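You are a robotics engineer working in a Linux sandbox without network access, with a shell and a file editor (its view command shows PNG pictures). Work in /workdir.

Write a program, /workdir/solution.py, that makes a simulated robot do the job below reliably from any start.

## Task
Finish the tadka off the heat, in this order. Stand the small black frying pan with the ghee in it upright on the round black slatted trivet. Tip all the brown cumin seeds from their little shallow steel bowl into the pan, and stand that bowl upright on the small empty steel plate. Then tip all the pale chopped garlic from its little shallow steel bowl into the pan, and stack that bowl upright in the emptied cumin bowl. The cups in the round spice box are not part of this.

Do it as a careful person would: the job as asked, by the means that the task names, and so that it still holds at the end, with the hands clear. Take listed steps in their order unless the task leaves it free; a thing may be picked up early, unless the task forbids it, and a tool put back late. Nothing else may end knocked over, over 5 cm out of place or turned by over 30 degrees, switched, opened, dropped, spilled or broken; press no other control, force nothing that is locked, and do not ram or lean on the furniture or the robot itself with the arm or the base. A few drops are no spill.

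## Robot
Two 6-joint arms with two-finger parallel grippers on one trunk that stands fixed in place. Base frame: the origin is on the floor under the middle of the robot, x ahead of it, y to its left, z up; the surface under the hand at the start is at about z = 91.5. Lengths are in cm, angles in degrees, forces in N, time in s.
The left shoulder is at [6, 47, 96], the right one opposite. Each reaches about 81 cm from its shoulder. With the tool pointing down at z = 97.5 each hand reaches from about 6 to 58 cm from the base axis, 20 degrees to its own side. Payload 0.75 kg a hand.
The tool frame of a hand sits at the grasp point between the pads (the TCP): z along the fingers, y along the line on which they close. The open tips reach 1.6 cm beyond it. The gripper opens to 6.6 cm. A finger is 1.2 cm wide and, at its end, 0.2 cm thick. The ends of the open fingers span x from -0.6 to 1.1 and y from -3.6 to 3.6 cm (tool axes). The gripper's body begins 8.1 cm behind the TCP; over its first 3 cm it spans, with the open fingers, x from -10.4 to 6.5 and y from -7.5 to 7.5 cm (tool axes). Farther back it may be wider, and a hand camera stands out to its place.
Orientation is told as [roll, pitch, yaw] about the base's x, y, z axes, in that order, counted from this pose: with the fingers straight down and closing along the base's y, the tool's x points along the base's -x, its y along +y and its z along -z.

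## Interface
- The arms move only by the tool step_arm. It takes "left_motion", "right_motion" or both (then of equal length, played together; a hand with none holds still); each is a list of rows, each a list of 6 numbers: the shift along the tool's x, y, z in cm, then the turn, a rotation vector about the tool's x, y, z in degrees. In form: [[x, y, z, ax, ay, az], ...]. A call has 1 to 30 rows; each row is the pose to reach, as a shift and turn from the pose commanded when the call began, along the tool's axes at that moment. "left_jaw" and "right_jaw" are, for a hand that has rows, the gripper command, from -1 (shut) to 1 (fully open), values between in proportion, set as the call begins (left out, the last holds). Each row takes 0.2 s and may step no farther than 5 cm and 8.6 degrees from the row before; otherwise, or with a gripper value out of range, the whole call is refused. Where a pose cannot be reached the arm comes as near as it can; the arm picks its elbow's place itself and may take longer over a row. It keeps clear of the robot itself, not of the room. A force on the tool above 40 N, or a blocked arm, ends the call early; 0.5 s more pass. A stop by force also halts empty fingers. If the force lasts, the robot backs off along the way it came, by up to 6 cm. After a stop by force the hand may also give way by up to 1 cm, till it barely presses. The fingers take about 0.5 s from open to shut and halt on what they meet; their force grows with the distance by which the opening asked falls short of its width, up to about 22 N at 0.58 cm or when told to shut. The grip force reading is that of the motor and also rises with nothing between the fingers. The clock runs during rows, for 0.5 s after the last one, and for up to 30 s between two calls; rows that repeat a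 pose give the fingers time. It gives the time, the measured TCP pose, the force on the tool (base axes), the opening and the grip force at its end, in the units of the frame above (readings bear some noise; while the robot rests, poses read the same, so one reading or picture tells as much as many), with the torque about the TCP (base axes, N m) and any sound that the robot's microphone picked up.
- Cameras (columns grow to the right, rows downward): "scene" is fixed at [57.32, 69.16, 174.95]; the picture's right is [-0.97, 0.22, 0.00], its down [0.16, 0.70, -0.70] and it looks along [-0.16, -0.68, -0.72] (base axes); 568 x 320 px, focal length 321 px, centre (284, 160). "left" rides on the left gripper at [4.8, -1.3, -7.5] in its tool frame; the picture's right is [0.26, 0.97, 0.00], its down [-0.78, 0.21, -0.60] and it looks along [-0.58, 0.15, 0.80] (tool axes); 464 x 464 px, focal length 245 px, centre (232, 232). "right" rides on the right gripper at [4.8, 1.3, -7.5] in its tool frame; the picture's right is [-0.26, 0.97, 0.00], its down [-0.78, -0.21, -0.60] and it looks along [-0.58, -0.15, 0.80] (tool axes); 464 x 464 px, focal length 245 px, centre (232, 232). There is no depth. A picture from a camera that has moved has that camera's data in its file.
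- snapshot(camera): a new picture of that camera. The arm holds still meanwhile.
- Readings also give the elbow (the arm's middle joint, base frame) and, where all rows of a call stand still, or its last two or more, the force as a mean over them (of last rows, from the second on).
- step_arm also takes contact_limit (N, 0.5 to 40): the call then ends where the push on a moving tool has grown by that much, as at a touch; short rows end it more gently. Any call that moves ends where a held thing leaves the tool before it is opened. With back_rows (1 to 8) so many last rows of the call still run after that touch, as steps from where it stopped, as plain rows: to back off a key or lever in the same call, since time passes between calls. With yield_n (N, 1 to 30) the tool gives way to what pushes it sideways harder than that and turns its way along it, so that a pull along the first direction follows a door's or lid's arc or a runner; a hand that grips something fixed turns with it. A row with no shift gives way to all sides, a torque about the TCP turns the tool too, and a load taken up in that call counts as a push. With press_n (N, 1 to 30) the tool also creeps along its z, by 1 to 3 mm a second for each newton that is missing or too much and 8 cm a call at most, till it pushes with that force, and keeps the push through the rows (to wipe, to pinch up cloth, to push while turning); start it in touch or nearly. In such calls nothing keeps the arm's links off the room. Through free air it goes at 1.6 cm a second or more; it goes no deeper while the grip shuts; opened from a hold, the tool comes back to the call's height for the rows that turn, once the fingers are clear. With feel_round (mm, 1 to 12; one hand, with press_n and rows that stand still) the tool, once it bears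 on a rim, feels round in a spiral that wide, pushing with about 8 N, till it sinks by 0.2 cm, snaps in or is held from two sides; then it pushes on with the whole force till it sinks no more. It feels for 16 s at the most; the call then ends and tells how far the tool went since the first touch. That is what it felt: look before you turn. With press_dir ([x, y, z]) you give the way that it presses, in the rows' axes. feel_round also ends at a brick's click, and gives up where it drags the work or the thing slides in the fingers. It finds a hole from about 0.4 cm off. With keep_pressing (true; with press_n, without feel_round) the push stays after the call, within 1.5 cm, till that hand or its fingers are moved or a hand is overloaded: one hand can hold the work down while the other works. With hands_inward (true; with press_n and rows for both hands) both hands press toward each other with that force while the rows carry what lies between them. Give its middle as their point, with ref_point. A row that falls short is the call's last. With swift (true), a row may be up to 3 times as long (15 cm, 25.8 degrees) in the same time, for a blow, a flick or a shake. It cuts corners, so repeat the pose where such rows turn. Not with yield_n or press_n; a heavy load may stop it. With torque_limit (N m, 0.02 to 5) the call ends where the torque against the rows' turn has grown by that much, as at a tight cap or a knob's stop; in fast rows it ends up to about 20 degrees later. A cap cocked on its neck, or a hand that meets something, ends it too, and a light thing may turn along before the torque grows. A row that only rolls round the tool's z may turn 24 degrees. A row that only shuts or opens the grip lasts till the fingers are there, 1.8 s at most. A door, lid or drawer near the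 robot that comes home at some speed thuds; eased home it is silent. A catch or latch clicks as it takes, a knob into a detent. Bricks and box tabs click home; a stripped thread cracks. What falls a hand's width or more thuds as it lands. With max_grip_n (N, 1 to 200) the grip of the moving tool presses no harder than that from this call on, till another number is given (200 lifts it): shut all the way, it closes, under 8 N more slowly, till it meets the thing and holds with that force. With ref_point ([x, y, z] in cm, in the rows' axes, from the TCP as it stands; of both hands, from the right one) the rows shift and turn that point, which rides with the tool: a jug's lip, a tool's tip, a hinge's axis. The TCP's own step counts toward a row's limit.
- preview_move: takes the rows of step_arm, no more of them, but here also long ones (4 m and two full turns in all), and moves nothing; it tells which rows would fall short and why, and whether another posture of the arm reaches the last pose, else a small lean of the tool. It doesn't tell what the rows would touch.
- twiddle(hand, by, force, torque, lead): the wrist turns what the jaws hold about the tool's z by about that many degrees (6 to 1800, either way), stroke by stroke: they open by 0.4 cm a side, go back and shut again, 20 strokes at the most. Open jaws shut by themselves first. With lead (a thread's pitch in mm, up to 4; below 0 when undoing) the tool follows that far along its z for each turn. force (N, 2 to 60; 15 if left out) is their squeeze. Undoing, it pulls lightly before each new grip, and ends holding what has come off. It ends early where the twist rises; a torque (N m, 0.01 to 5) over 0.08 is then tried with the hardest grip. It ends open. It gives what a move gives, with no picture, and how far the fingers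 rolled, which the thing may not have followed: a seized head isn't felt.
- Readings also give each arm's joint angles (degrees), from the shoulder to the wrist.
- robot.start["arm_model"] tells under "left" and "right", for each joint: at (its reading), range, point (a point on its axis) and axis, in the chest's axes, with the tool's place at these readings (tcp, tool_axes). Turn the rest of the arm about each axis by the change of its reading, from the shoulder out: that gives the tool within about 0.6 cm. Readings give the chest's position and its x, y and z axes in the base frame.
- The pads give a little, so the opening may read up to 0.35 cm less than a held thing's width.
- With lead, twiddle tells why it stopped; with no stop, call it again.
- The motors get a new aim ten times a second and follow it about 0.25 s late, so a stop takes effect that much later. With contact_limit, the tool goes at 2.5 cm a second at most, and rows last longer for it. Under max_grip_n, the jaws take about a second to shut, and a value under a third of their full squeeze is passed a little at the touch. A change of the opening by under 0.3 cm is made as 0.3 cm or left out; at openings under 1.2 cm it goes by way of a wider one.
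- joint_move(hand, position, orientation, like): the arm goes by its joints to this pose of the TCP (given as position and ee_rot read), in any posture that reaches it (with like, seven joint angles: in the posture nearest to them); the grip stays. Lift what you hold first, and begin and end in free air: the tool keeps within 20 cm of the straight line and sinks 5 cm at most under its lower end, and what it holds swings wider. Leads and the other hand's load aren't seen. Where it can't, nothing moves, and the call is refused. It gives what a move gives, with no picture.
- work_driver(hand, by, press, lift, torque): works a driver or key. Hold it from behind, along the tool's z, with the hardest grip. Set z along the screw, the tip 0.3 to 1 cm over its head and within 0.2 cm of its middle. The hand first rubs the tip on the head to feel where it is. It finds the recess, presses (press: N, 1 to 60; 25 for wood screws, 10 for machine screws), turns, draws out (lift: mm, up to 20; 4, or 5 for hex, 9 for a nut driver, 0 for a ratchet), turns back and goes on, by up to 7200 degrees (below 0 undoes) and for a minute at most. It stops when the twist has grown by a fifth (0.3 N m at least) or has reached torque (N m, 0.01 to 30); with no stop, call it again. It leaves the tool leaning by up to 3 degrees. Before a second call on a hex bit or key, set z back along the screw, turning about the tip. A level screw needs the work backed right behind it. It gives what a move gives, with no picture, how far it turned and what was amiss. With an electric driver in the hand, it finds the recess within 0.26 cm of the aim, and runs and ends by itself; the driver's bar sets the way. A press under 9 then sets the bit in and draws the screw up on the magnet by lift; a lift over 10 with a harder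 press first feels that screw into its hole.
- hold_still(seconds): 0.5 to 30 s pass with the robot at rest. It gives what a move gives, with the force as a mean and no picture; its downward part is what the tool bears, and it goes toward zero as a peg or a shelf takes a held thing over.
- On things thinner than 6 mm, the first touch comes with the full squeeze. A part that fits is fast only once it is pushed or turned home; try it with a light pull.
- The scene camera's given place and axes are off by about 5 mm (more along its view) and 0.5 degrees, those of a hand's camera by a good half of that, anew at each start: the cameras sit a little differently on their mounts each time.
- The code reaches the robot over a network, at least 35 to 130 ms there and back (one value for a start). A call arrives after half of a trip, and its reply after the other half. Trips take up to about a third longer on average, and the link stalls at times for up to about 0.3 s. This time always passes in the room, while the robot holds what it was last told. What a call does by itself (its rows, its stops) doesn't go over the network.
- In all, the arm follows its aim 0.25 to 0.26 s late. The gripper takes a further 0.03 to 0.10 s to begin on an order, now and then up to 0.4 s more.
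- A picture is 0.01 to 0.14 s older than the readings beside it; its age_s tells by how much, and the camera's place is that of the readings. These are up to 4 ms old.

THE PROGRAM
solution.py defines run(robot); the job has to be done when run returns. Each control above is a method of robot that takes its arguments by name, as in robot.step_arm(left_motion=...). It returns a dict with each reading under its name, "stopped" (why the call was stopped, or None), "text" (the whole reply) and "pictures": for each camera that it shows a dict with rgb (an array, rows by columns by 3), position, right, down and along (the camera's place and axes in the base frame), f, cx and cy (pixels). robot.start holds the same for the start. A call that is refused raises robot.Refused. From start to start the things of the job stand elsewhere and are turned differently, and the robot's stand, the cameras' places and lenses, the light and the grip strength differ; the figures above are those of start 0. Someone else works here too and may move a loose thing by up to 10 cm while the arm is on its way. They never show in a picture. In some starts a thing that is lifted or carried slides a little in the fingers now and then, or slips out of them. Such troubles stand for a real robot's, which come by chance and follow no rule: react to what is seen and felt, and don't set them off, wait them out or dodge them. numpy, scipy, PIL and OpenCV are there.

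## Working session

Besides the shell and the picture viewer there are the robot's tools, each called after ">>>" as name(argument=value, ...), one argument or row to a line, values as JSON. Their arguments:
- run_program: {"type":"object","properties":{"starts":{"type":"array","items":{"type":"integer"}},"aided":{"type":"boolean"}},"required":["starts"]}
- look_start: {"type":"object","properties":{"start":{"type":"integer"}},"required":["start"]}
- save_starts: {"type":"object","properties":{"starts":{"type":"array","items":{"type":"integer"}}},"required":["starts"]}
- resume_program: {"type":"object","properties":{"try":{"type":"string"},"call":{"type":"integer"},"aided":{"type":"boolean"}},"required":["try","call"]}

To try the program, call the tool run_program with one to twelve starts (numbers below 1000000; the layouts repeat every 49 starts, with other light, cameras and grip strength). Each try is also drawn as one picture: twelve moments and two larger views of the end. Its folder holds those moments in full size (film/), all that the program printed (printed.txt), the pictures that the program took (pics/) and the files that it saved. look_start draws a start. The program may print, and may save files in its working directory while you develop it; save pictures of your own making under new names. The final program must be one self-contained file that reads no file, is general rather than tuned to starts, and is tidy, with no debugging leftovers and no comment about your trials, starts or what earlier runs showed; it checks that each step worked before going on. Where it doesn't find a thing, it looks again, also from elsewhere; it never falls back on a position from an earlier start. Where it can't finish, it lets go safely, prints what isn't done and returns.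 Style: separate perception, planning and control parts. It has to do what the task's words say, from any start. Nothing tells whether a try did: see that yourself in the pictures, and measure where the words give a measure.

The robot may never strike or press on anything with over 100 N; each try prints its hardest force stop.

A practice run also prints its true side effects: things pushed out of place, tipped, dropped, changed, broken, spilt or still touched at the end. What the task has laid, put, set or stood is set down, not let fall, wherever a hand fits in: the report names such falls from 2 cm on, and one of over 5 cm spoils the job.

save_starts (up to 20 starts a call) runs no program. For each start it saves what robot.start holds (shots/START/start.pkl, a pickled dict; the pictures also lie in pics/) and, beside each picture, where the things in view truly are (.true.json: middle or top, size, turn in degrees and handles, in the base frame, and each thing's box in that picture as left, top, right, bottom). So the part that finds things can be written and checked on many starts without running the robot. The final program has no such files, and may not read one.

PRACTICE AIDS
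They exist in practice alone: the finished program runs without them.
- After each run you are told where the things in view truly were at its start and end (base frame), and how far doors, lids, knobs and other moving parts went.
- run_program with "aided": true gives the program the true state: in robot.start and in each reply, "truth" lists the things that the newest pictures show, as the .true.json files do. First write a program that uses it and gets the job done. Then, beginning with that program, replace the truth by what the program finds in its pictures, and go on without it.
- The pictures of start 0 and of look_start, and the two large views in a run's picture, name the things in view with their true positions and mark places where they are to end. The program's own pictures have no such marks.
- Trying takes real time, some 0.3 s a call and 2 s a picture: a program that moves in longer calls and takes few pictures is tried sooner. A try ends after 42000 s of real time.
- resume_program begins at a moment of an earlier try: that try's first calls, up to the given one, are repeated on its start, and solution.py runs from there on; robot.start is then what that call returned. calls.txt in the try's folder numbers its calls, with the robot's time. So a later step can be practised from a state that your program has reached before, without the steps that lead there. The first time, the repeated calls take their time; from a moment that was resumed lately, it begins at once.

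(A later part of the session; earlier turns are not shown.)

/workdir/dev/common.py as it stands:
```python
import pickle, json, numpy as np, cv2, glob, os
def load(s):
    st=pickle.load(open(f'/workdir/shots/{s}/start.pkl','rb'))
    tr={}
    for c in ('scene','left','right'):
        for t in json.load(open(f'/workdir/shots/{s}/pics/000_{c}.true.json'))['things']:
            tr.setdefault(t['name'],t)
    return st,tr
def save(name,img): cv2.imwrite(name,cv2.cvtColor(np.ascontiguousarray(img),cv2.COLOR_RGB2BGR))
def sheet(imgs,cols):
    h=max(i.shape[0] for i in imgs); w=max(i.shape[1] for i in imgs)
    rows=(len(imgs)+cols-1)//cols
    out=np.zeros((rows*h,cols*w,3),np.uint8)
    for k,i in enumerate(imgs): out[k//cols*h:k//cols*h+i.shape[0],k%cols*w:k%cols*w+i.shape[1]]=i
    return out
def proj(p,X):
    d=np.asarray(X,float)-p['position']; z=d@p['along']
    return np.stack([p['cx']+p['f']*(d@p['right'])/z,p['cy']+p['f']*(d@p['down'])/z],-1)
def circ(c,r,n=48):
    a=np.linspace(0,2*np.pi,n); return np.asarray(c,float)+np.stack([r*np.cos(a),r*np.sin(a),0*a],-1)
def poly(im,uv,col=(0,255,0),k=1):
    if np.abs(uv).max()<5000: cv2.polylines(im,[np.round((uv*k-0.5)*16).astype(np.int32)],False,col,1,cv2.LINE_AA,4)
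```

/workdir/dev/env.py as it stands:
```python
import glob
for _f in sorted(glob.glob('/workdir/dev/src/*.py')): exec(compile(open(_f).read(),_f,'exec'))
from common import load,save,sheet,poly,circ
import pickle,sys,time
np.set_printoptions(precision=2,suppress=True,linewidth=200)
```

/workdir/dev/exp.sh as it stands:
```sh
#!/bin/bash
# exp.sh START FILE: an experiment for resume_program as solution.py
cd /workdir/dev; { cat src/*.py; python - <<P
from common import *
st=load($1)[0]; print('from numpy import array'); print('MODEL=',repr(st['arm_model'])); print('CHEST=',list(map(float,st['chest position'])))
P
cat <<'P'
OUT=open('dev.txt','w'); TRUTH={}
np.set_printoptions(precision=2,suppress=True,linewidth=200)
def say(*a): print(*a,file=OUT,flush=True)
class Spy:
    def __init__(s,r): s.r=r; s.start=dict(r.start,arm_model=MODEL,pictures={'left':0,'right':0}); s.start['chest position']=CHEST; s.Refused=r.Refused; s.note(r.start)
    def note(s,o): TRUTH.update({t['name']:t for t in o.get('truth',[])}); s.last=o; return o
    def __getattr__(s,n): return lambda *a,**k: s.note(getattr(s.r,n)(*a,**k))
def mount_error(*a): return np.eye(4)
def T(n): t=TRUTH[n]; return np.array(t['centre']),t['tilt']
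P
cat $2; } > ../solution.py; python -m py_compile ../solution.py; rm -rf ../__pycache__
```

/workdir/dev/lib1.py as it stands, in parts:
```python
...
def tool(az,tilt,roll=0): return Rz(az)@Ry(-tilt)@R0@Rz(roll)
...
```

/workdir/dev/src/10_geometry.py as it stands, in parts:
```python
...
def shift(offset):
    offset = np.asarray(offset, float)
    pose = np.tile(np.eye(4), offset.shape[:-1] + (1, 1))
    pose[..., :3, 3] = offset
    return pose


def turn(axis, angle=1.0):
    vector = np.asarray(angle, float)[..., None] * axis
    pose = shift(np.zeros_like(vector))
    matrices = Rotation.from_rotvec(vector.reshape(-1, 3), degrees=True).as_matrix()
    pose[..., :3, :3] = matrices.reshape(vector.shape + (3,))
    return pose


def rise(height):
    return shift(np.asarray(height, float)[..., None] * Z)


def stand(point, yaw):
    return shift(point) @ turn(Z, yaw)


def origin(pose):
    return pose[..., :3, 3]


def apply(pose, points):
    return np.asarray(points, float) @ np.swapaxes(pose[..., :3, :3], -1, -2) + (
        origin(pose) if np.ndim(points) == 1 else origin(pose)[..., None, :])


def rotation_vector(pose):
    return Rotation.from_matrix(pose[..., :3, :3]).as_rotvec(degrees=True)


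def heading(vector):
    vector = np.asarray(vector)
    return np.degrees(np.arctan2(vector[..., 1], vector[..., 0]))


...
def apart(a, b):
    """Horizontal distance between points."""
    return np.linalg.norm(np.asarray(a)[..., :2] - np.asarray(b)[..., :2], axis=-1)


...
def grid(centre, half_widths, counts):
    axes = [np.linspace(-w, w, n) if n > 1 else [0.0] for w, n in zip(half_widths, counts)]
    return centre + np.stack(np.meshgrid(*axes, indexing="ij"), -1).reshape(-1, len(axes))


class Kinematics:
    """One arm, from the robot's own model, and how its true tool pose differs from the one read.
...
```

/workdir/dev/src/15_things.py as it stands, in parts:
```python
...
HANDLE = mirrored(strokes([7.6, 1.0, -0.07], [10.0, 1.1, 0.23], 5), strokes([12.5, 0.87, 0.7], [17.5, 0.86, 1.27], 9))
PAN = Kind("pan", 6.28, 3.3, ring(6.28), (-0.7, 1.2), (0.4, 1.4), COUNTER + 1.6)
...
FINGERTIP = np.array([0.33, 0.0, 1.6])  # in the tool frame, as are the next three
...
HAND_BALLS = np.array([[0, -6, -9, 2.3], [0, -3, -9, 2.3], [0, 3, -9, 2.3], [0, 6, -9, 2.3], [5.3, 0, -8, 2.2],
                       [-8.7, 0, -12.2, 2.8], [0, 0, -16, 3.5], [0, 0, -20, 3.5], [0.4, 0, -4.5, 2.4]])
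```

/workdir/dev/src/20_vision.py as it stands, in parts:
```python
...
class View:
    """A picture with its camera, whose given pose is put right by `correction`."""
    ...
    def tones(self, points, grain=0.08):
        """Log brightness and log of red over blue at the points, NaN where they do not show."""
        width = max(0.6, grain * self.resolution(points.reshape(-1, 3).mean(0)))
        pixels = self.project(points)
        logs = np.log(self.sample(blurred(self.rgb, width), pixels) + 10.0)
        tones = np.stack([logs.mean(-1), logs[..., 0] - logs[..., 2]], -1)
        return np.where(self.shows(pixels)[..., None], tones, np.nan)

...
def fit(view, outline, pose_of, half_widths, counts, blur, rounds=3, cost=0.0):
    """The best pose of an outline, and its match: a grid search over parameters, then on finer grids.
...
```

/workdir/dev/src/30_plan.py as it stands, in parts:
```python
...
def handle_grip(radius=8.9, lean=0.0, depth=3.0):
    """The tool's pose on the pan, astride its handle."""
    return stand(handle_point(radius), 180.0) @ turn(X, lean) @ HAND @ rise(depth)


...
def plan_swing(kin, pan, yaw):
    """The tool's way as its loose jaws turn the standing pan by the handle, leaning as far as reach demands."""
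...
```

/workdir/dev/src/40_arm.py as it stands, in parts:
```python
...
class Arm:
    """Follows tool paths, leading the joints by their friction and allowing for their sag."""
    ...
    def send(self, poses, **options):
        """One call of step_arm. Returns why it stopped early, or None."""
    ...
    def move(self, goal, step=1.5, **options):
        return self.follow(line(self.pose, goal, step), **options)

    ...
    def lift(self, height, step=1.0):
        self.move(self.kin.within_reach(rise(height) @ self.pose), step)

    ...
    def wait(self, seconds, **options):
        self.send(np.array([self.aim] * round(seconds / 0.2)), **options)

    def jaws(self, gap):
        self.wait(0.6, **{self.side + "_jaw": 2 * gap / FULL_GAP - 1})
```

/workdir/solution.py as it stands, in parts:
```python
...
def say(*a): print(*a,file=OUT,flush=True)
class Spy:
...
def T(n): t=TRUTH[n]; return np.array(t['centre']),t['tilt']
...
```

```bash
cd /workdir; cat runs/013_start19/dev.txt
```

```text
start tool [ 45.32 -10.63  97.66] Fz -3.4 gap 0.55 rel [0.2 0.1 3.9] tilt 2 0
above tool [ 45.27 -10.68  96.71] Fz -6.5 gap 0.55 rel [0.1 0.  2.9] tilt 3 0
down tool [ 45.26 -10.68  96.74] Fz -3.6 gap 0.55 rel [0.1 0.  2.9] tilt 3 0
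down tool [ 45.3  -10.62  96.81] Fz -1.9 gap 0.55 rel [0.1 0.1 3. ] tilt 2 0
down tool [ 45.23 -10.62  96.68] Fz 0.6 gap 0.55 rel [0.  0.1 2.9] tilt 2 0
down tool [ 45.22 -10.61  96.65] Fz 0.4 gap 0.55 rel [0.  0.2 2.9] tilt 2 0
down tool [ 45.2  -10.58  96.59] Fz 1.8 gap 0.55 rel [0.  0.2 2.8] tilt 2 0
down tool [ 45.13 -10.6   96.46] Fz 1.4 gap 0.55 rel [0.  0.2 2.7] tilt 2 0
down tool [ 45.18 -10.6   96.37] Fz 1.6 gap 0.55 rel [0.  0.2 2.6] tilt 2 0
down tool [ 45.17 -10.6   96.32] Fz 2.9 gap 0.55 rel [0.  0.2 2.5] tilt 2 0
down tool [ 45.14 -10.61  96.24] Fz 2.3 gap 0.55 rel [0.  0.2 2.5] tilt 2 0
open tool [ 45.16 -10.63  96.15] Fz -2.8 gap 2.45 rel [-0.1  0.   1.7] tilt 12 0
lifted tool [ 44.98 -10.74  96.74] Fz -9.6 gap 2.45 rel [-0.1  0.   1.7] tilt 12 0
  grip tool [ 45.18 -10.71  95.58] Fz 2.7 gap 0.48 rel [-0.2 -0.1  1.7] tilt 11 5
  held (0, 0, 2.0) tool [ 45.18 -10.85  95.87] Fz 0.1 gap 0.48 rel [0.1 0.  2. ] tilt 11 0
  open tool [ 45.2  -10.86  95.88] Fz 0.8 gap 2.37 rel [0.  0.  1.6] tilt 10 0
  grip tool [ 45.19 -10.77  95.22] Fz -0.1 gap 0.59 rel [-0.2  0.   1.9] tilt 16 2
  held (0, 0, 2.5) tool [ 45.69 -10.84 101.29] Fz -10.7 gap 0.57 rel [-0.1  0.1  1.9] tilt 15 1
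  open tool [ 45.78 -10.92 101.5 ] Fz -8.4 gap 2.38 rel [0.1 0.  1.6] tilt 8 0
  grip tool [ 45.56 -10.83  96.13] Fz -6.5 gap 0.38 rel [0.1 0.  1.7] tilt 9 3
  held (0.3, 0, 2.0) tool [ 45.66 -10.82  96.34] Fz 3.9 gap 0.36 rel [0.1 0.1 1.8] tilt 10 4
  open tool [ 45.58 -10.84  96.16] Fz 1.0 gap 2.37 rel [0.  0.1 1.7] tilt 9 0
  grip tool [ 45.26 -10.44  95.75] Fz 0.6 gap 0.41 rel [0.  0.1 1.8] tilt 10 0
  held (0, 0.3, 2.0) tool [ 45.08 -10.25  95.99] Fz -3.7 gap 0.38 rel [-0.1  0.3  1.9] tilt 11 0
  open tool [ 45.22 -10.23  96.11] Fz 2.7 gap 2.38 rel [0.  0.2 1.7] tilt 15 0
  grip tool [ 45.17 -10.37  95.52] Fz 1.1 gap 0.38 rel [0.  0.3 1.7] tilt 18 0
  held (-0.4, 0, 2.5) tool [ 44.75 -10.85  96.1 ] Fz -0.1 gap 0.38 rel [-0.3  0.   2.2] tilt 18 0
  open tool [ 44.66 -10.93  96.02] Fz 1.5 gap 2.38 rel [0.  0.  1.7] tilt 17 0
  grip tool [ 45.22 -10.63  95.63] Fz -0.5 gap 0.39 rel [0.1 1.  1.9] tilt 16 0
  held (0, -0.4, 2.5) tool [ 45.13 -12.16  96.23] Fz -9.6 gap 0.39 rel [-0.1 -0.2  2.5] tilt 15 0
  open tool [ 45.19 -12.18  96.38] Fz -9.2 gap 2.39 rel [-0.1  0.   1.7] tilt 14 0
  grip tool [ 45.32 -10.71  95.61] Fz 0.0 gap 0.49 rel [0.  0.  1.8] tilt 8 0
  held (0.6, 0, 2.5) tool [ 45.7 -10.8  96.4] Fz 4.9 gap 0.49 rel [0.6 0.  2.5] tilt 8 0
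  open tool [ 45.71 -10.8   96.39] Fz 0.9 gap 2.39 rel [0.2 0.  1.7] tilt 22 0
  grip tool [ 45.43 -10.71  95.61] Fz 2.2 gap 0.34 rel [0.2 0.2 1.6] tilt 22 0
  held (0, 0, 1.8) tool [ 45.29 -11.03  96.53] Fz 6.1 gap 0.22 rel [0.1 0.  1.8] tilt 16 1
  open tool [ 45.29 -11.04  96.51] Fz -0.2 gap 2.44 rel [0.  0.1 1.7] tilt 15 0
```

```bash
cd /workdir/dev; cat > x1.py <<'E'
def run(robot):
    r=Spy(robot); a=Arm(r,'right')
    def rep(tag):
        g,t=T('garlic bowl'); c,tc=T('cumin bowl'); say(tag,'z %.2f aim %.2f'%(origin(a.pose)[2],origin(a.aim)[2]),'Fz',r.last['right_force'][2],'gap',a.gap,'rel',g-c,'tilt',t,tc,c[:2])
    def to(dx,dy,h):
        for _ in range(3):
            g,t=T('garlic bowl'); c,_=T('cumin bowl'); d=c+[dx,dy,h]-g
            if norm(d)>.12: a.move(shift(d)@a.pose,.3)
    a.wait(.4)
    for dx,dy,n in[(0,0,6),(.35,0,6),(0,.35,6),(-.6,0,6),(0,0,5)]:
        to(dx,dy,3.8); to(dx,dy,2.6); rep('above %s'%((dx,dy),))
        for k in range(n):
            a.send(np.array([rise(-.4)@a.aim]*2)); rep('  down')
        if n==6: a.lift(2.5,.4)
    a.jaws(2.4); rep('open'); a.lift(3,.5); rep('lifted')
E
./exp.sh 19 x1.py
```

```text
(no output)
```

>>> resume_program(
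  try="012_start19",
  call=237,
  aided=true,
)

```text
start 19: the program ran to its end; ended at 417 s after 60 calls; force stops 4, the hardest at 40 N; side effects: none; picture: runs/014_start19/film.png
truly, at the start (base frame, cm): small frying pan middle [72.2, 24.3, 95.7], turned 96.0 degrees; trivet middle [48.4, 7.5, 92.4], turned -5.0 degrees; cumin bowl middle [53.2, -26.8, 92.6], turned -127.0 degrees; chilli plate middle [48.0, -11.0, 92.3], turned -90.0 degrees; garlic bowl middle [44.7, 22.8, 92.6], turned -109.0 degrees; front left knob middle [63.1, 47.2, 93.2], turned to 0.0 degrees (shut 0.0, open 180.0); back left knob middle [63.1, 40.7, 93.2], turned to 0.0 degrees (shut 0.0, open 180.0); back right knob middle [63.1, 34.2, 93.2], turned to 0.0 degrees (shut 0.0, open 180.0); garam masala cup middle [66.8, -50.1, 93.7], turned -90.0 degrees; front right knob middle [63.1, 27.7, 93.2], turned to 0.0 degrees (shut 0.0, open 180.0)
truly, at the end (base frame, cm): small frying pan middle [50.7, 13.7, 95.8], turned 74.0 degrees; trivet middle [48.5, 7.4, 92.4], turned -6.0 degrees; cumin bowl middle [48.2, -10.7, 93.0], turned -113.0 degrees; chilli plate middle [48.0, -11.0, 92.3], turned -90.0 degrees; garlic bowl middle [48.1, -10.6, 94.7], turned -142.0 degrees; quarter teaspoon middle [66.0, -27.1, 91.6], turned -158.0 degrees; measuring teaspoon middle [67.0, -32.1, 91.7], turned -152.0 degrees; hing pot middle [79.5, -17.5, 94.3], turned -82.0 degrees; hing pot lid middle [80.7, -22.7, 92.1], turned -90.0 degrees; front right coil middle [74.3, 16.5, 92.8], turned to -0.0 degrees (shut 0.0, open 100.0); measuring tablespoon middle [84.4, 3.0, 92.7], turned -23.0 degrees; small drip bowl middle [74.5, 16.5, 90.8], turned -90.0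 degrees; front left knob middle [63.1, 47.2, 93.2], turned to 0.0 degrees (shut 0.0, open 180.0); back left knob middle [63.1, 40.7, 93.2], turned to 0.0 degrees (shut 0.0, open 180.0); front right knob middle [63.1, 27.7, 93.2], turned to 1.0 degrees (shut 0.0, open 180.0); back right knob middle [63.1, 34.2, 93.2], turned to 0.0 degrees (shut 0.0, open 180.0)
truly, parts that move: front left knob turns from 0 (shut) to 180 (open) degrees: 0 at the start, 0 to 0 on the way, 0 at the end; back left knob turns from 0 (shut) to 180 (open) degrees: 0 at the start, 0 to 0 on the way, 0 at the end; back right knob turns from 0 (shut) to 180 (open) degrees: 0 at the start, 0 to 0 on the way, 0 at the end; front right knob turns from 0 (shut) to 180 (open) degrees: 0 at the start, 0 to 1 on the way, 1 at the end; front right coil turns from 0 (shut) to 100 (open) degrees: -0 at the start, -0 to -0 on the way, -0 at the end; front left coil turns from 0 (shut) to 100 (open) degrees: -0 at the start, -0 to -0 on the way, -0 at the end; back right coil turns from 0 (shut) to 100 (open) degrees: -0 at the start, -0 to -0 on the way, -0 at the end; top right drawer unit pan drawer slides from 0 (shut) to 475 (open) mm: 0 at the start, 0 to 0 on the way, 0 at the end
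```

```bash
cd /workdir; cat runs/014_start19/dev.txt
```

```text
above (0, 0) z 96.36 aim 95.90 Fz 3.3 gap 0.55 rel [0.  0.  2.5] tilt 3 0 [ 47.9 -11. ]
  down z 96.09 aim 95.50 Fz 6.8 gap 0.55 rel [0.1 0.  2.3] tilt 3 0 [ 47.9 -11. ]
  down z 95.72 aim 95.10 Fz 6.0 gap 0.55 rel [0.1 0.  1.9] tilt 3 0 [ 47.9 -11. ]
  down z 95.62 aim 94.70 Fz 8.4 gap 0.55 rel [0.  0.  1.8] tilt 2 1 [ 48.1 -10.9]
  down z 95.49 aim 94.30 Fz 11.5 gap 0.55 rel [0.  0.1 1.8] tilt 2 0 [ 48.2 -10.9]
  down z 95.45 aim 93.90 Fz 13.7 gap 0.55 rel [-0.1  0.1  1.7] tilt 2 0 [ 48.3 -10.8]
  down z 95.45 aim 93.50 Fz 14.2 gap 0.55 rel [0.  0.1 1.7] tilt 3 1 [ 48.3 -10.8]
above (0.35, 0) z 96.19 aim 97.63 Fz -2.3 gap 0.55 rel [ 0.4 -0.1  2.3] tilt 3 0 [ 48.3 -11.1]
  down z 96.08 aim 97.23 Fz 1.5 gap 0.55 rel [0.3 0.  2.3] tilt 3 0 [ 48.3 -11.1]
  down z 95.81 aim 96.83 Fz 1.0 gap 0.55 rel [ 0.2 -0.1  2. ] tilt 3 0 [ 48.3 -11.1]
  down z 95.71 aim 96.43 Fz 2.0 gap 0.55 rel [ 0.3 -0.1  1.8] tilt 3 3 [ 48.3 -11.1]
  down z 95.67 aim 96.03 Fz 3.3 gap 0.55 rel [ 0.2 -0.1  1.8] tilt 3 4 [ 48.4 -11.1]
  down z 95.60 aim 95.63 Fz 5.0 gap 0.55 rel [0.2 0.  1.8] tilt 3 4 [ 48.5 -11.1]
  down z 95.56 aim 95.23 Fz 8.3 gap 0.55 rel [ 0.2 -0.1  1.8] tilt 3 4 [ 48.6 -11. ]
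above (0, 0.35) z 96.27 aim 97.30 Fz -2.5 gap 0.53 rel [-0.1  0.5  2.4] tilt 3 0 [ 48.5 -11.2]
  down z 96.38 aim 96.90 Fz 1.6 gap 0.53 rel [-0.1  0.7  2.6] tilt 3 0 [ 48.5 -11.2]
  down z 96.47 aim 96.50 Fz 3.6 gap 0.53 rel [0.  0.8 2.6] tilt 3 0 [ 48.5 -11.2]
  down z 96.38 aim 96.10 Fz 5.8 gap 0.53 rel [0.1 0.8 2.6] tilt 3 0 [ 48.5 -11.2]
  down z 96.17 aim 95.70 Fz 6.5 gap 0.53 rel [0.1 0.8 2.4] tilt 3 0 [ 48.5 -11.2]
  down z 95.90 aim 95.30 Fz 7.2 gap 0.53 rel [0.1 0.8 2.1] tilt 4 0 [ 48.5 -11.2]
  down z 95.63 aim 94.90 Fz 8.3 gap 0.53 rel [0.1 0.6 1.8] tilt 4 5 [ 48.5 -11. ]
above (-0.6, 0) z 96.45 aim 96.64 Fz 1.3 gap 0.52 rel [-0.4 -0.1  2.6] tilt 4 0 [ 48.4 -10.9]
  down z 96.50 aim 96.24 Fz 3.4 gap 0.52 rel [-0.3  0.   2.7] tilt 4 0 [ 48.4 -10.9]
  down z 96.35 aim 95.84 Fz 4.9 gap 0.52 rel [-0.2  0.1  2.5] tilt 4 0 [ 48.4 -10.9]
  down z 95.91 aim 95.44 Fz 6.2 gap 0.52 rel [-0.2  0.   2.1] tilt 4 0 [ 48.4 -10.9]
  down z 95.61 aim 95.04 Fz 6.7 gap 0.52 rel [-0.1  0.1  1.8] tilt 4 0 [ 48.4 -10.9]
  down z 95.55 aim 94.64 Fz 10.3 gap 0.52 rel [-0.2  0.1  1.8] tilt 4 2 [ 48.5 -10.8]
  down z 95.51 aim 94.24 Fz 11.8 gap 0.52 rel [-0.1  0.2  1.8] tilt 5 2 [ 48.5 -10.8]
above (0, 0) z 96.42 aim 95.86 Fz 5.6 gap 0.5 rel [ 0.  -0.1  2.6] tilt 4 0 [ 47.9 -11. ]
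  down z 95.97 aim 95.46 Fz 5.9 gap 0.5 rel [-0.1 -0.1  2.1] tilt 4 0 [ 47.9 -11. ]
  down z 95.55 aim 95.06 Fz 6.9 gap 0.5 rel [-0.1  0.1  1.7] tilt 4 0 [ 47.9 -11.1]
  down z 95.53 aim 94.66 Fz 9.8 gap 0.5 rel [-0.1  0.   1.7] tilt 4 1 [ 48.  -10.9]
  down z 95.51 aim 94.26 Fz 11.9 gap 0.5 rel [0.  0.  1.7] tilt 4 1 [ 48.  -10.8]
  down z 95.48 aim 93.86 Fz 12.7 gap 0.5 rel [0.  0.  1.7] tilt 5 2 [ 48.1 -10.7]
open z 95.50 aim 93.86 Fz 1.6 gap 2.41 rel [-0.1  0.1  1.7] tilt 8 0 [ 48.2 -10.7]
lifted z 97.01 aim 99.16 Fz -9.4 gap 2.41 rel [-0.1  0.1  1.7] tilt 8 0 [ 48.2 -10.7]
```

```bash
cd /workdir
grep -A12 "inspect left garlic" runs/012_start4/dev.txt | cut -c1-170 | head -12; cd dev; cat > t1.py <<'E'
from env import *
st,tr=load(19); kin=Kinematics(st['arm_model']['left'],np.array(st['chest position']))
for pan,yaw in((stand([72.4,18.8,96.4],97.),133.),(stand([74.3,18.6,96.4],128.),140.)):
    p=plan_swing(kin,pan,yaw); P=p.poses
    print('merit',p.merit,'lean',np.degrees(np.arcsin(P[0][2,1])))
    knob=np.array([63.1,27.7,94.5])
    for T in P[::max(1,len(P)//6)].tolist()+[P[-1]]:
        T=np.array(T); tips=apply(T,[FINGERTIP+2.6*Y,FINGERTIP-2.6*Y]); b=apply(T,HAND_BALLS[:,:3])
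        print(tips[:,2],apart(tips,knob),'lowest ball',(b[:,2]-HAND_BALLS[:,3]).min().round(1))
print(kin.low,kin.high)
E
python t1.py
```

```text
   227 inspect left garlic bowl  (14.0,9.0,4.2)
    . l [ 50.1  31.4 107.7] err [ 0.21 -0.03 -0.66] slack -0.7  True
    . l [ 50.1  31.4 107.7] err [ 0.07 -0.1  -0.46] slack -0.7  True
    sight #37 garlic bowl [49.2 33.8 94.2]@0 moved 1.7 true [49.8 33.2 93.7] yaw 86.0 tilt 0
    . l [ 52.   30.8 103.2] err [-0.14 -0.03  0.44] slack -0.4  True
    sight #38 garlic bowl [49.5 33.9 94.4]@0 moved 0.3 true [49.8 33.2 93.7] yaw 86.0 tilt 0
    sight #39 garlic bowl [49.7 33.8 94.3]@0 moved 0.3 true [49.8 33.2 93.7] yaw 86.0 tilt 0
    hand_error [-1.7 -1.  -3.4] disagree 0.03
    = [49.8 33.6 93.7]@0 skew [-0.2  1.1 -0.6] h -0.31 bias [-0.37 -0.15]
   . l [53.2 33.  96.5] err [-0.47 -0.1  -1.18] slack 2.1  True
   match 1.15   grip #40 [ 0.51 -0.34 -0.96] [ 0. -0. -0.] gap 0.16 at [50.14 33.96 94.45] tilt 1 true [50.  33.7 94.3] yaw 71.0 tilt 3
  . l [ 42.3  15.6 100.6] err [ 0.09  0.08 -1.08] slack 2.0  True
merit 2.5 lean -39.99999999999999
[93.7  97.04] [ 7.42 11.4 ] lowest ball 95.7
[93.81 96.65] [ 5.82 10.16] lowest ball 96.8
[93.97 96.25] [4.31 8.84] lowest ball 97.2
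[94.17 95.87] [3.07 7.46] lowest ball 97.4
[94.41 95.5 ] [2.53 6.05] lowest ball 97.5
[94.68 95.16] [3.05 4.64] lowest ball 97.5
[94.91 94.91] [3.9  3.67] lowest ball 97.5
merit 2.5 lean -9.999999999999995
[94.49 95.39] [4.07 7.28] lowest ball 97.5
[94.56 95.3 ] [4.09 6.74] lowest ball 97.5
[94.64 95.21] [4.24 6.21] lowest ball 97.5
[94.71 95.12] [4.49 5.71] lowest ball 97.5
[94.79 95.04] [4.83 5.25] lowest ball 97.5
[94.87 94.95] [5.23 4.84] lowest ball 97.5
[94.91 94.91] [5.46 4.66] lowest ball 97.5
[-175.01    8.79   -9.21 -175.   -105.04 -175.06] [174.99 182.79 166.79 175.   125.96 174.94]
```

```bash
cd /workdir; awk '$2>236 && $2<247' runs/012_start4/calls.txt; cd dev; python - <<'E'
from env import *
out=[]
for s in range(40):
    st,tr=load(s)
    if 'garlic bowl' in tr:
        p=np.array(tr['small frying pan']['centre']); g=tr['garlic bowl']['centre']; t=tr['trivet']['centre']
        out.append(round(p[0]+.7-14.5-g[0]-3.06,1))
print(sorted(out))
E
cat > x1.py <<'E'
def run(robot):
    r=Spy(robot); a=Arm(r,'left'); ims=[]
    def rep(tag):
        g,t=T('garlic bowl'); say(tag,origin(a.pose),'F',r.last['left_force'],'gap',a.gap,g,'tilt',t)
        ims.append(r.snapshot(camera='left')['pictures']['left']['rgb'])
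    a.wait(.4); rep('now')
    for k in range(3):
        a.send(np.array([rise(-.4)@a.aim]*2)); rep('down')
    a.jaws(0); rep('shut'); a.lift(2.2,.6); rep('lifted')
    cv2.imwrite('s.png',np.vstack([np.hstack(ims[:3]),np.hstack(ims[3:])])[...,::-1])
E
./exp.sh 4 x1.py
```

```text
160 236.9 s step_arm
161 237.0 s snapshot
162 238.4 s step_arm
163 239.6 s step_arm
164 241.2 s step_arm
165 242.1 s step_arm
166 243.2 s step_arm
167 244.6 s step_arm
168 245.9 s step_arm
169 246.0 s snapshot
[np.float64(0.5), np.float64(0.5), np.float64(0.7), np.float64(0.7), np.float64(1.3), np.float64(1.6), np.float64(1.6), np.float64(2.5), np.float64(2.5), np.float64(2.6), np.float64(2.9), np.float64(3.1), np.float64(3.1), np.float64(3.8), np.float64(4.0), np.float64(4.1), np.float64(4.7), np.float64(4.8), np.float64(4.9), np.float64(5.2), np.float64(6.3), np.float64(7.4), np.float64(8.2), np.float64(8.5), np.float64(9.8), np.float64(10.4), np.float64(10.5), np.float64(10.6), np.float64(10.7), np.float64(11.5), np.float64(13.1), np.float64(13.7), np.float64(14.1), np.float64(14.2), np.float64(14.8), np.float64(14.9), np.float64(15.2), np.float64(15.3), np.float64(15.5), np.float64(17.4)]
```

>>> resume_program(
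  try="012_start4",
  call=166,
  aided=true,
)

```text
start 4: the program ran to its end; ended at 250 s after 12 calls; force stops 1, the hardest at 43 N; side effects: none; picture: runs/015_start4/film.png
truly, at the start (base frame, cm): small frying pan middle [67.2, 19.3, 95.7], turned 96.0 degrees; trivet middle [42.4, 16.3, 92.4], turned 17.0 degrees; cumin bowl middle [47.0, -38.6, 92.6], turned -72.0 degrees; chilli plate middle [43.0, -16.0, 92.3], turned -90.0 degrees; garlic bowl middle [49.8, 33.2, 92.6], turned 86.0 degrees; front left knob middle [58.1, 42.2, 93.2], turned to 0.0 degrees (shut 0.0, open 180.0); back left knob middle [58.1, 35.7, 93.2], turned to 0.0 degrees (shut 0.0, open 180.0); garam masala cup middle [61.8, -55.1, 93.7], turned -90.0 degrees; back right knob middle [58.1, 29.2, 93.2], turned to 0.0 degrees (shut 0.0, open 180.0); measuring teaspoon middle [62.0, -37.1, 91.7], turned -152.0 degrees; quarter teaspoon middle [61.0, -32.1, 91.6], turned -158.0 degrees; ground coriander cup middle [66.1, -50.4, 93.7], turned -90.0 degrees; salt cup middle [63.7, -61.2, 93.7], turned -90.0 degrees; top right drawer unit pan drawer middle [50.1, -53.0, 77.8], slid to 0.0 (shut 0.0, open 47.5); front right knob middle [58.1, 22.7, 93.2], turned to 0.0 degrees (shut 0.0, open 180.0)
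truly, at the end (base frame, cm): small frying pan middle [38.8, 22.6, 95.8], turned 118.0 degrees; trivet middle [42.4, 16.3, 92.4], turned 17.0 degrees; cumin bowl middle [42.9, -15.9, 93.0], turned -67.0 degrees; chilli plate middle [43.0, -16.0, 92.3], turned -90.0 degrees; garlic bowl middle [50.3, 33.8, 92.6], turned 74.0 degrees; back left knob middle [58.1, 35.7, 93.2], turned to 0.0 degrees (shut 0.0, open 180.0); back right knob middle [58.1, 29.2, 93.2], turned to 0.0 degrees (shut 0.0, open 180.0); front left knob middle [58.1, 42.2, 93.2], turned to 0.0 degrees (shut 0.0, open 180.0); front right coil middle [69.3, 11.5, 92.8], turned to -0.0 degrees (shut 0.0, open 100.0); small drip bowl middle [69.5, 11.5, 90.8], turned -90.0 degrees; dal pot middle [71.5, 53.5, 97.6], turned -28.0 degrees; front left coil middle [71.5, 53.7, 92.8], turned to -0.0 degrees (shut 0.0, open 100.0); large drip bowl middle [71.5, 53.5, 90.8], turned -90.0 degrees; garam masala cup middle [61.8, -55.1, 93.7], turned -90.0 degrees; measuring tablespoon middle [79.4, -2.0, 92.7], turned -23.0 degrees; measuring teaspoon middle [62.0, -37.1, 91.7], turned -152.0 degrees
truly, parts that move: front left knob turns from 0 (shut) to 180 (open) degrees: 0 at the start, 0 to 0 on the way, 0 at the end; back left knob turns from 0 (shut) to 180 (open) degrees: 0 at the start, 0 to 0 on the way, 0 at the end; back right knob turns from 0 (shut) to 180 (open) degrees: 0 at the start, 0 to 0 on the way, 0 at the end; top right drawer unit pan drawer slides from 0 (shut) to 475 (open) mm: 0 at the start, 0 to 0 on the way, 0 at the end; front right knob turns from 0 (shut) to 180 (open) degrees: 0 at the start, 0 to 0 on the way, 0 at the end; front left coil turns from 0 (shut) to 100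 (open) degrees: -0 at the start, -0 to -0 on the way, -0 at the end; front right coil turns from 0 (shut) to 100 (open) degrees: -0 at the start, -0 to -0 on the way, -0 at the end; back right coil turns from 0 (shut) to 100 (open) degrees: -0 at the start, -0 to -0 on the way, -0 at the end
```

```bash
cd /workdir; cat runs/015_start4/dev.txt
```

```text
now [52.97 33.1  94.09] F [-25.5, 10.9, 15.4] gap 2.18 [49.8 33.2 92.6] tilt 0
down [52.97 33.11 94.08] F [0.9, -3.4, 25.8] gap 2.22 [49.8 33.2 92.6] tilt 0
down [52.99 33.11 94.06] F [6.6, -7.2, 30.7] gap 2.15 [49.8 33.2 92.6] tilt 0
down [53.01 33.12 94.04] F [5.8, -8.2, 34.9] gap 2.11 [49.8 33.2 92.6] tilt 0
shut [53.26 33.04 94.02] F [15.3, -10.1, 7.3] gap 1.09 [50.3 33.8 92.6] tilt 0
lifted [53.35 33.02 95.82] F [-0.6, 0.8, -7.1] gap 1.13 [50.3 33.8 92.6] tilt 0
```

View /workdir/runs/015_start4/s.png

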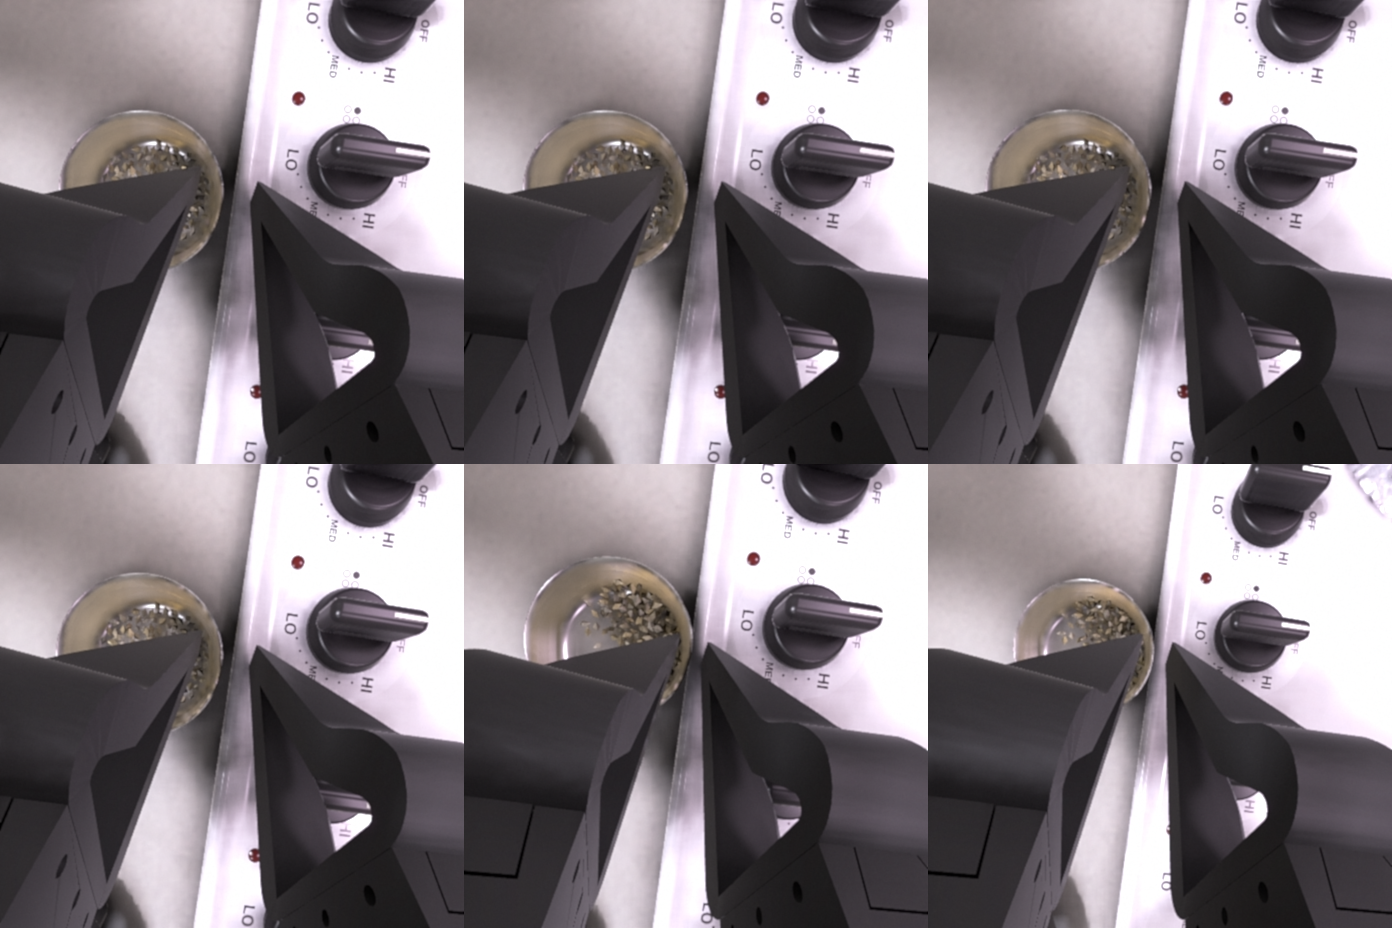

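```bash
cd /workdir/dev
cat > t1.py <<'E'
from env import *
for r in sorted(glob.glob('/workdir/runs/01[12]_*/log.pkl')):
    L=pickle.load(open(r,'rb')); print(r.split('/')[3]); o=[]
    for n,e in enumerate(L):
        for name,p,a in e['fits']:
            if np.shape(a[0])!=(4,4) or p is None: continue
            v=View(e['picture'],e['correction']); v.hidden=e['hidden']; tool=e['tool']
            if name=='pan':
                ex=tool@inv(handle_grip()); t0=time.time()
                pads=tool@shift(FINGERTIP*[1,1,0.4]); pads=stand(origin(pads),heading(pads[:3,1])-90.)
                q,m=fit(v,np.concatenate([PAN.outline,HANDLE]),lambda p:pads@shift(p[:,:3])@turn(p[:,3:]@[X,Y])@inv(pads)@ex,[1.0,.25,.9,4.,16.],[7,3,7,3,13],4.,4,cost=np.array([.05,.1,.05,.05,.05]))
                d=handle_grip()@inv(tool)@q
                print('  pan',n,origin(d),rotation_vector(d).round(1),'m %.2f'%m,'z %.1f tilt %.0f'%(origin(q)[2],np.degrees(np.arccos(q[2,2]))),'true',e['truth']['small frying pan']['tilt'],'%.1fs'%(time.time()-t0))
            else:
                pts=apply(p,grid(-1.9*Z,[2.2,2.2,0],[25,25,1])); pts=pts[apart(pts,origin(p))<2.2]
                fine=v.tones(pts,0.03); coarse=v.tones(pts,0.15)
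                w=np.nanpercentile(coarse[:,1],75); g=np.nanpercentile(np.abs(fine-coarse)[:,0],60)
                o.append('%s%d %.2f/%.3f'%(name[0],n,w-np.log((v.rgb[...,0]+10)/(v.rgb[...,2]+10))[330:].mean(),g))
    print('  ',' '.join(o))
E
python t1.py
```

```text
011_start0
  pan 14 [ 0.01 -0.   -1.56] [ -1.  -11.8   0.1] m 1.45 z 98.7 tilt 12 true 11 0.3s
  pan 15 [ 0.03  0.   -1.61] [ -1.2 -12.2  -0. ] m 1.45 z 99.4 tilt 12 true 9 0.2s
   c19 0.61/0.156 c20 0.61/0.152 e22 0.06/0.006 g26 0.23/0.097 g27 0.18/0.067 e29 0.04/0.006 e35 0.04/0.008 e36 0.08/0.010 e37 0.09/0.010 e38 0.09/0.008 e39 0.09/0.010
012_start1
  pan 9 [ 0.18 -0.24 -0.39] [ 3.2 -3.2  0. ] m 1.27 z 100.6 tilt 5 true 0 0.2s
  pan 10 [ 0.21 -0.22 -1.16] [ 2.5 -7.  -0.2] m 1.42 z 99.6 tilt 6 true 6 0.2s
   c16 0.60/0.160 c17 0.59/0.155 c21 0.52/0.132 c22 0.53/0.135 e25 0.10/0.015 e26 0.09/0.015 e36 0.03/0.010 e37 0.05/0.009 e38 0.05/0.009
012_start16
  pan 13 [-0.05  0.06 -0.05] [-0.   1.2  0. ] m 1.47 z 100.6 tilt 1 true 0 0.2s
  pan 14 [-0.11  0.06 -0.3 ] [ 1.  0. -0.] m 1.49 z 100.5 tilt 1 true 3 0.2s
   c20 0.59/0.204 c21 0.58/0.188 e24 0.02/0.005 e25 0.05/0.008 g34 0.16/0.101 g35 0.12/0.085 e38 0.04/0.005 e39 0.03/0.004 e43 0.04/0.006 e44 0.06/0.008 e45 0.06/0.007
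012_start19
  pan 15 [-0.09 -0.1  -0.26] [-1.8 -7.7 -0. ] m 1.51 z 99.1 tilt 9 true 8 0.2s
  pan 16 [-0.03  0.04 -0.56] [-0.3 -7.7  0.2] m 1.30 z 100.4 tilt 2 true 5 0.2s
   c22 0.57/0.168 c23 0.58/0.179 c27 0.54/0.220 c28 0.53/0.211 e31 0.06/0.015 e32 0.06/0.011 e36 0.03/0.008 e37 0.05/0.010 e38 0.05/0.009 g44 0.18/0.069 g45 0.14/0.063 e48 0.07/0.013 e49 0.06/0.009 e53 0.03/0.012 e54 0.05/0.013 e55 0.05/0.015
012_start4
  pan 12 [-0.47 -0.07 -2.87] [ -0.5 -15.7   0.2] m 0.88 z 95.9 tilt 16 true 6 0.2s
  pan 13 [-0.06 -0.05 -0.22] [ 0.9 -6.3  0.5] m 1.09 z 102.5 tilt 9 true 10 0.2s
   c19 0.59/0.161 c20 0.59/0.202 c24 0.50/0.118 c25 0.51/0.153 e28 0.08/0.008 e29 0.06/0.008 e33 0.03/0.006 e34 0.05/0.005 g40 0.21/0.065 g41 0.18/0.083 e44 0.08/0.008 e45 0.06/0.009 e49 0.03/0.007 e50 0.03/0.008 e51 0.04/0.007
```

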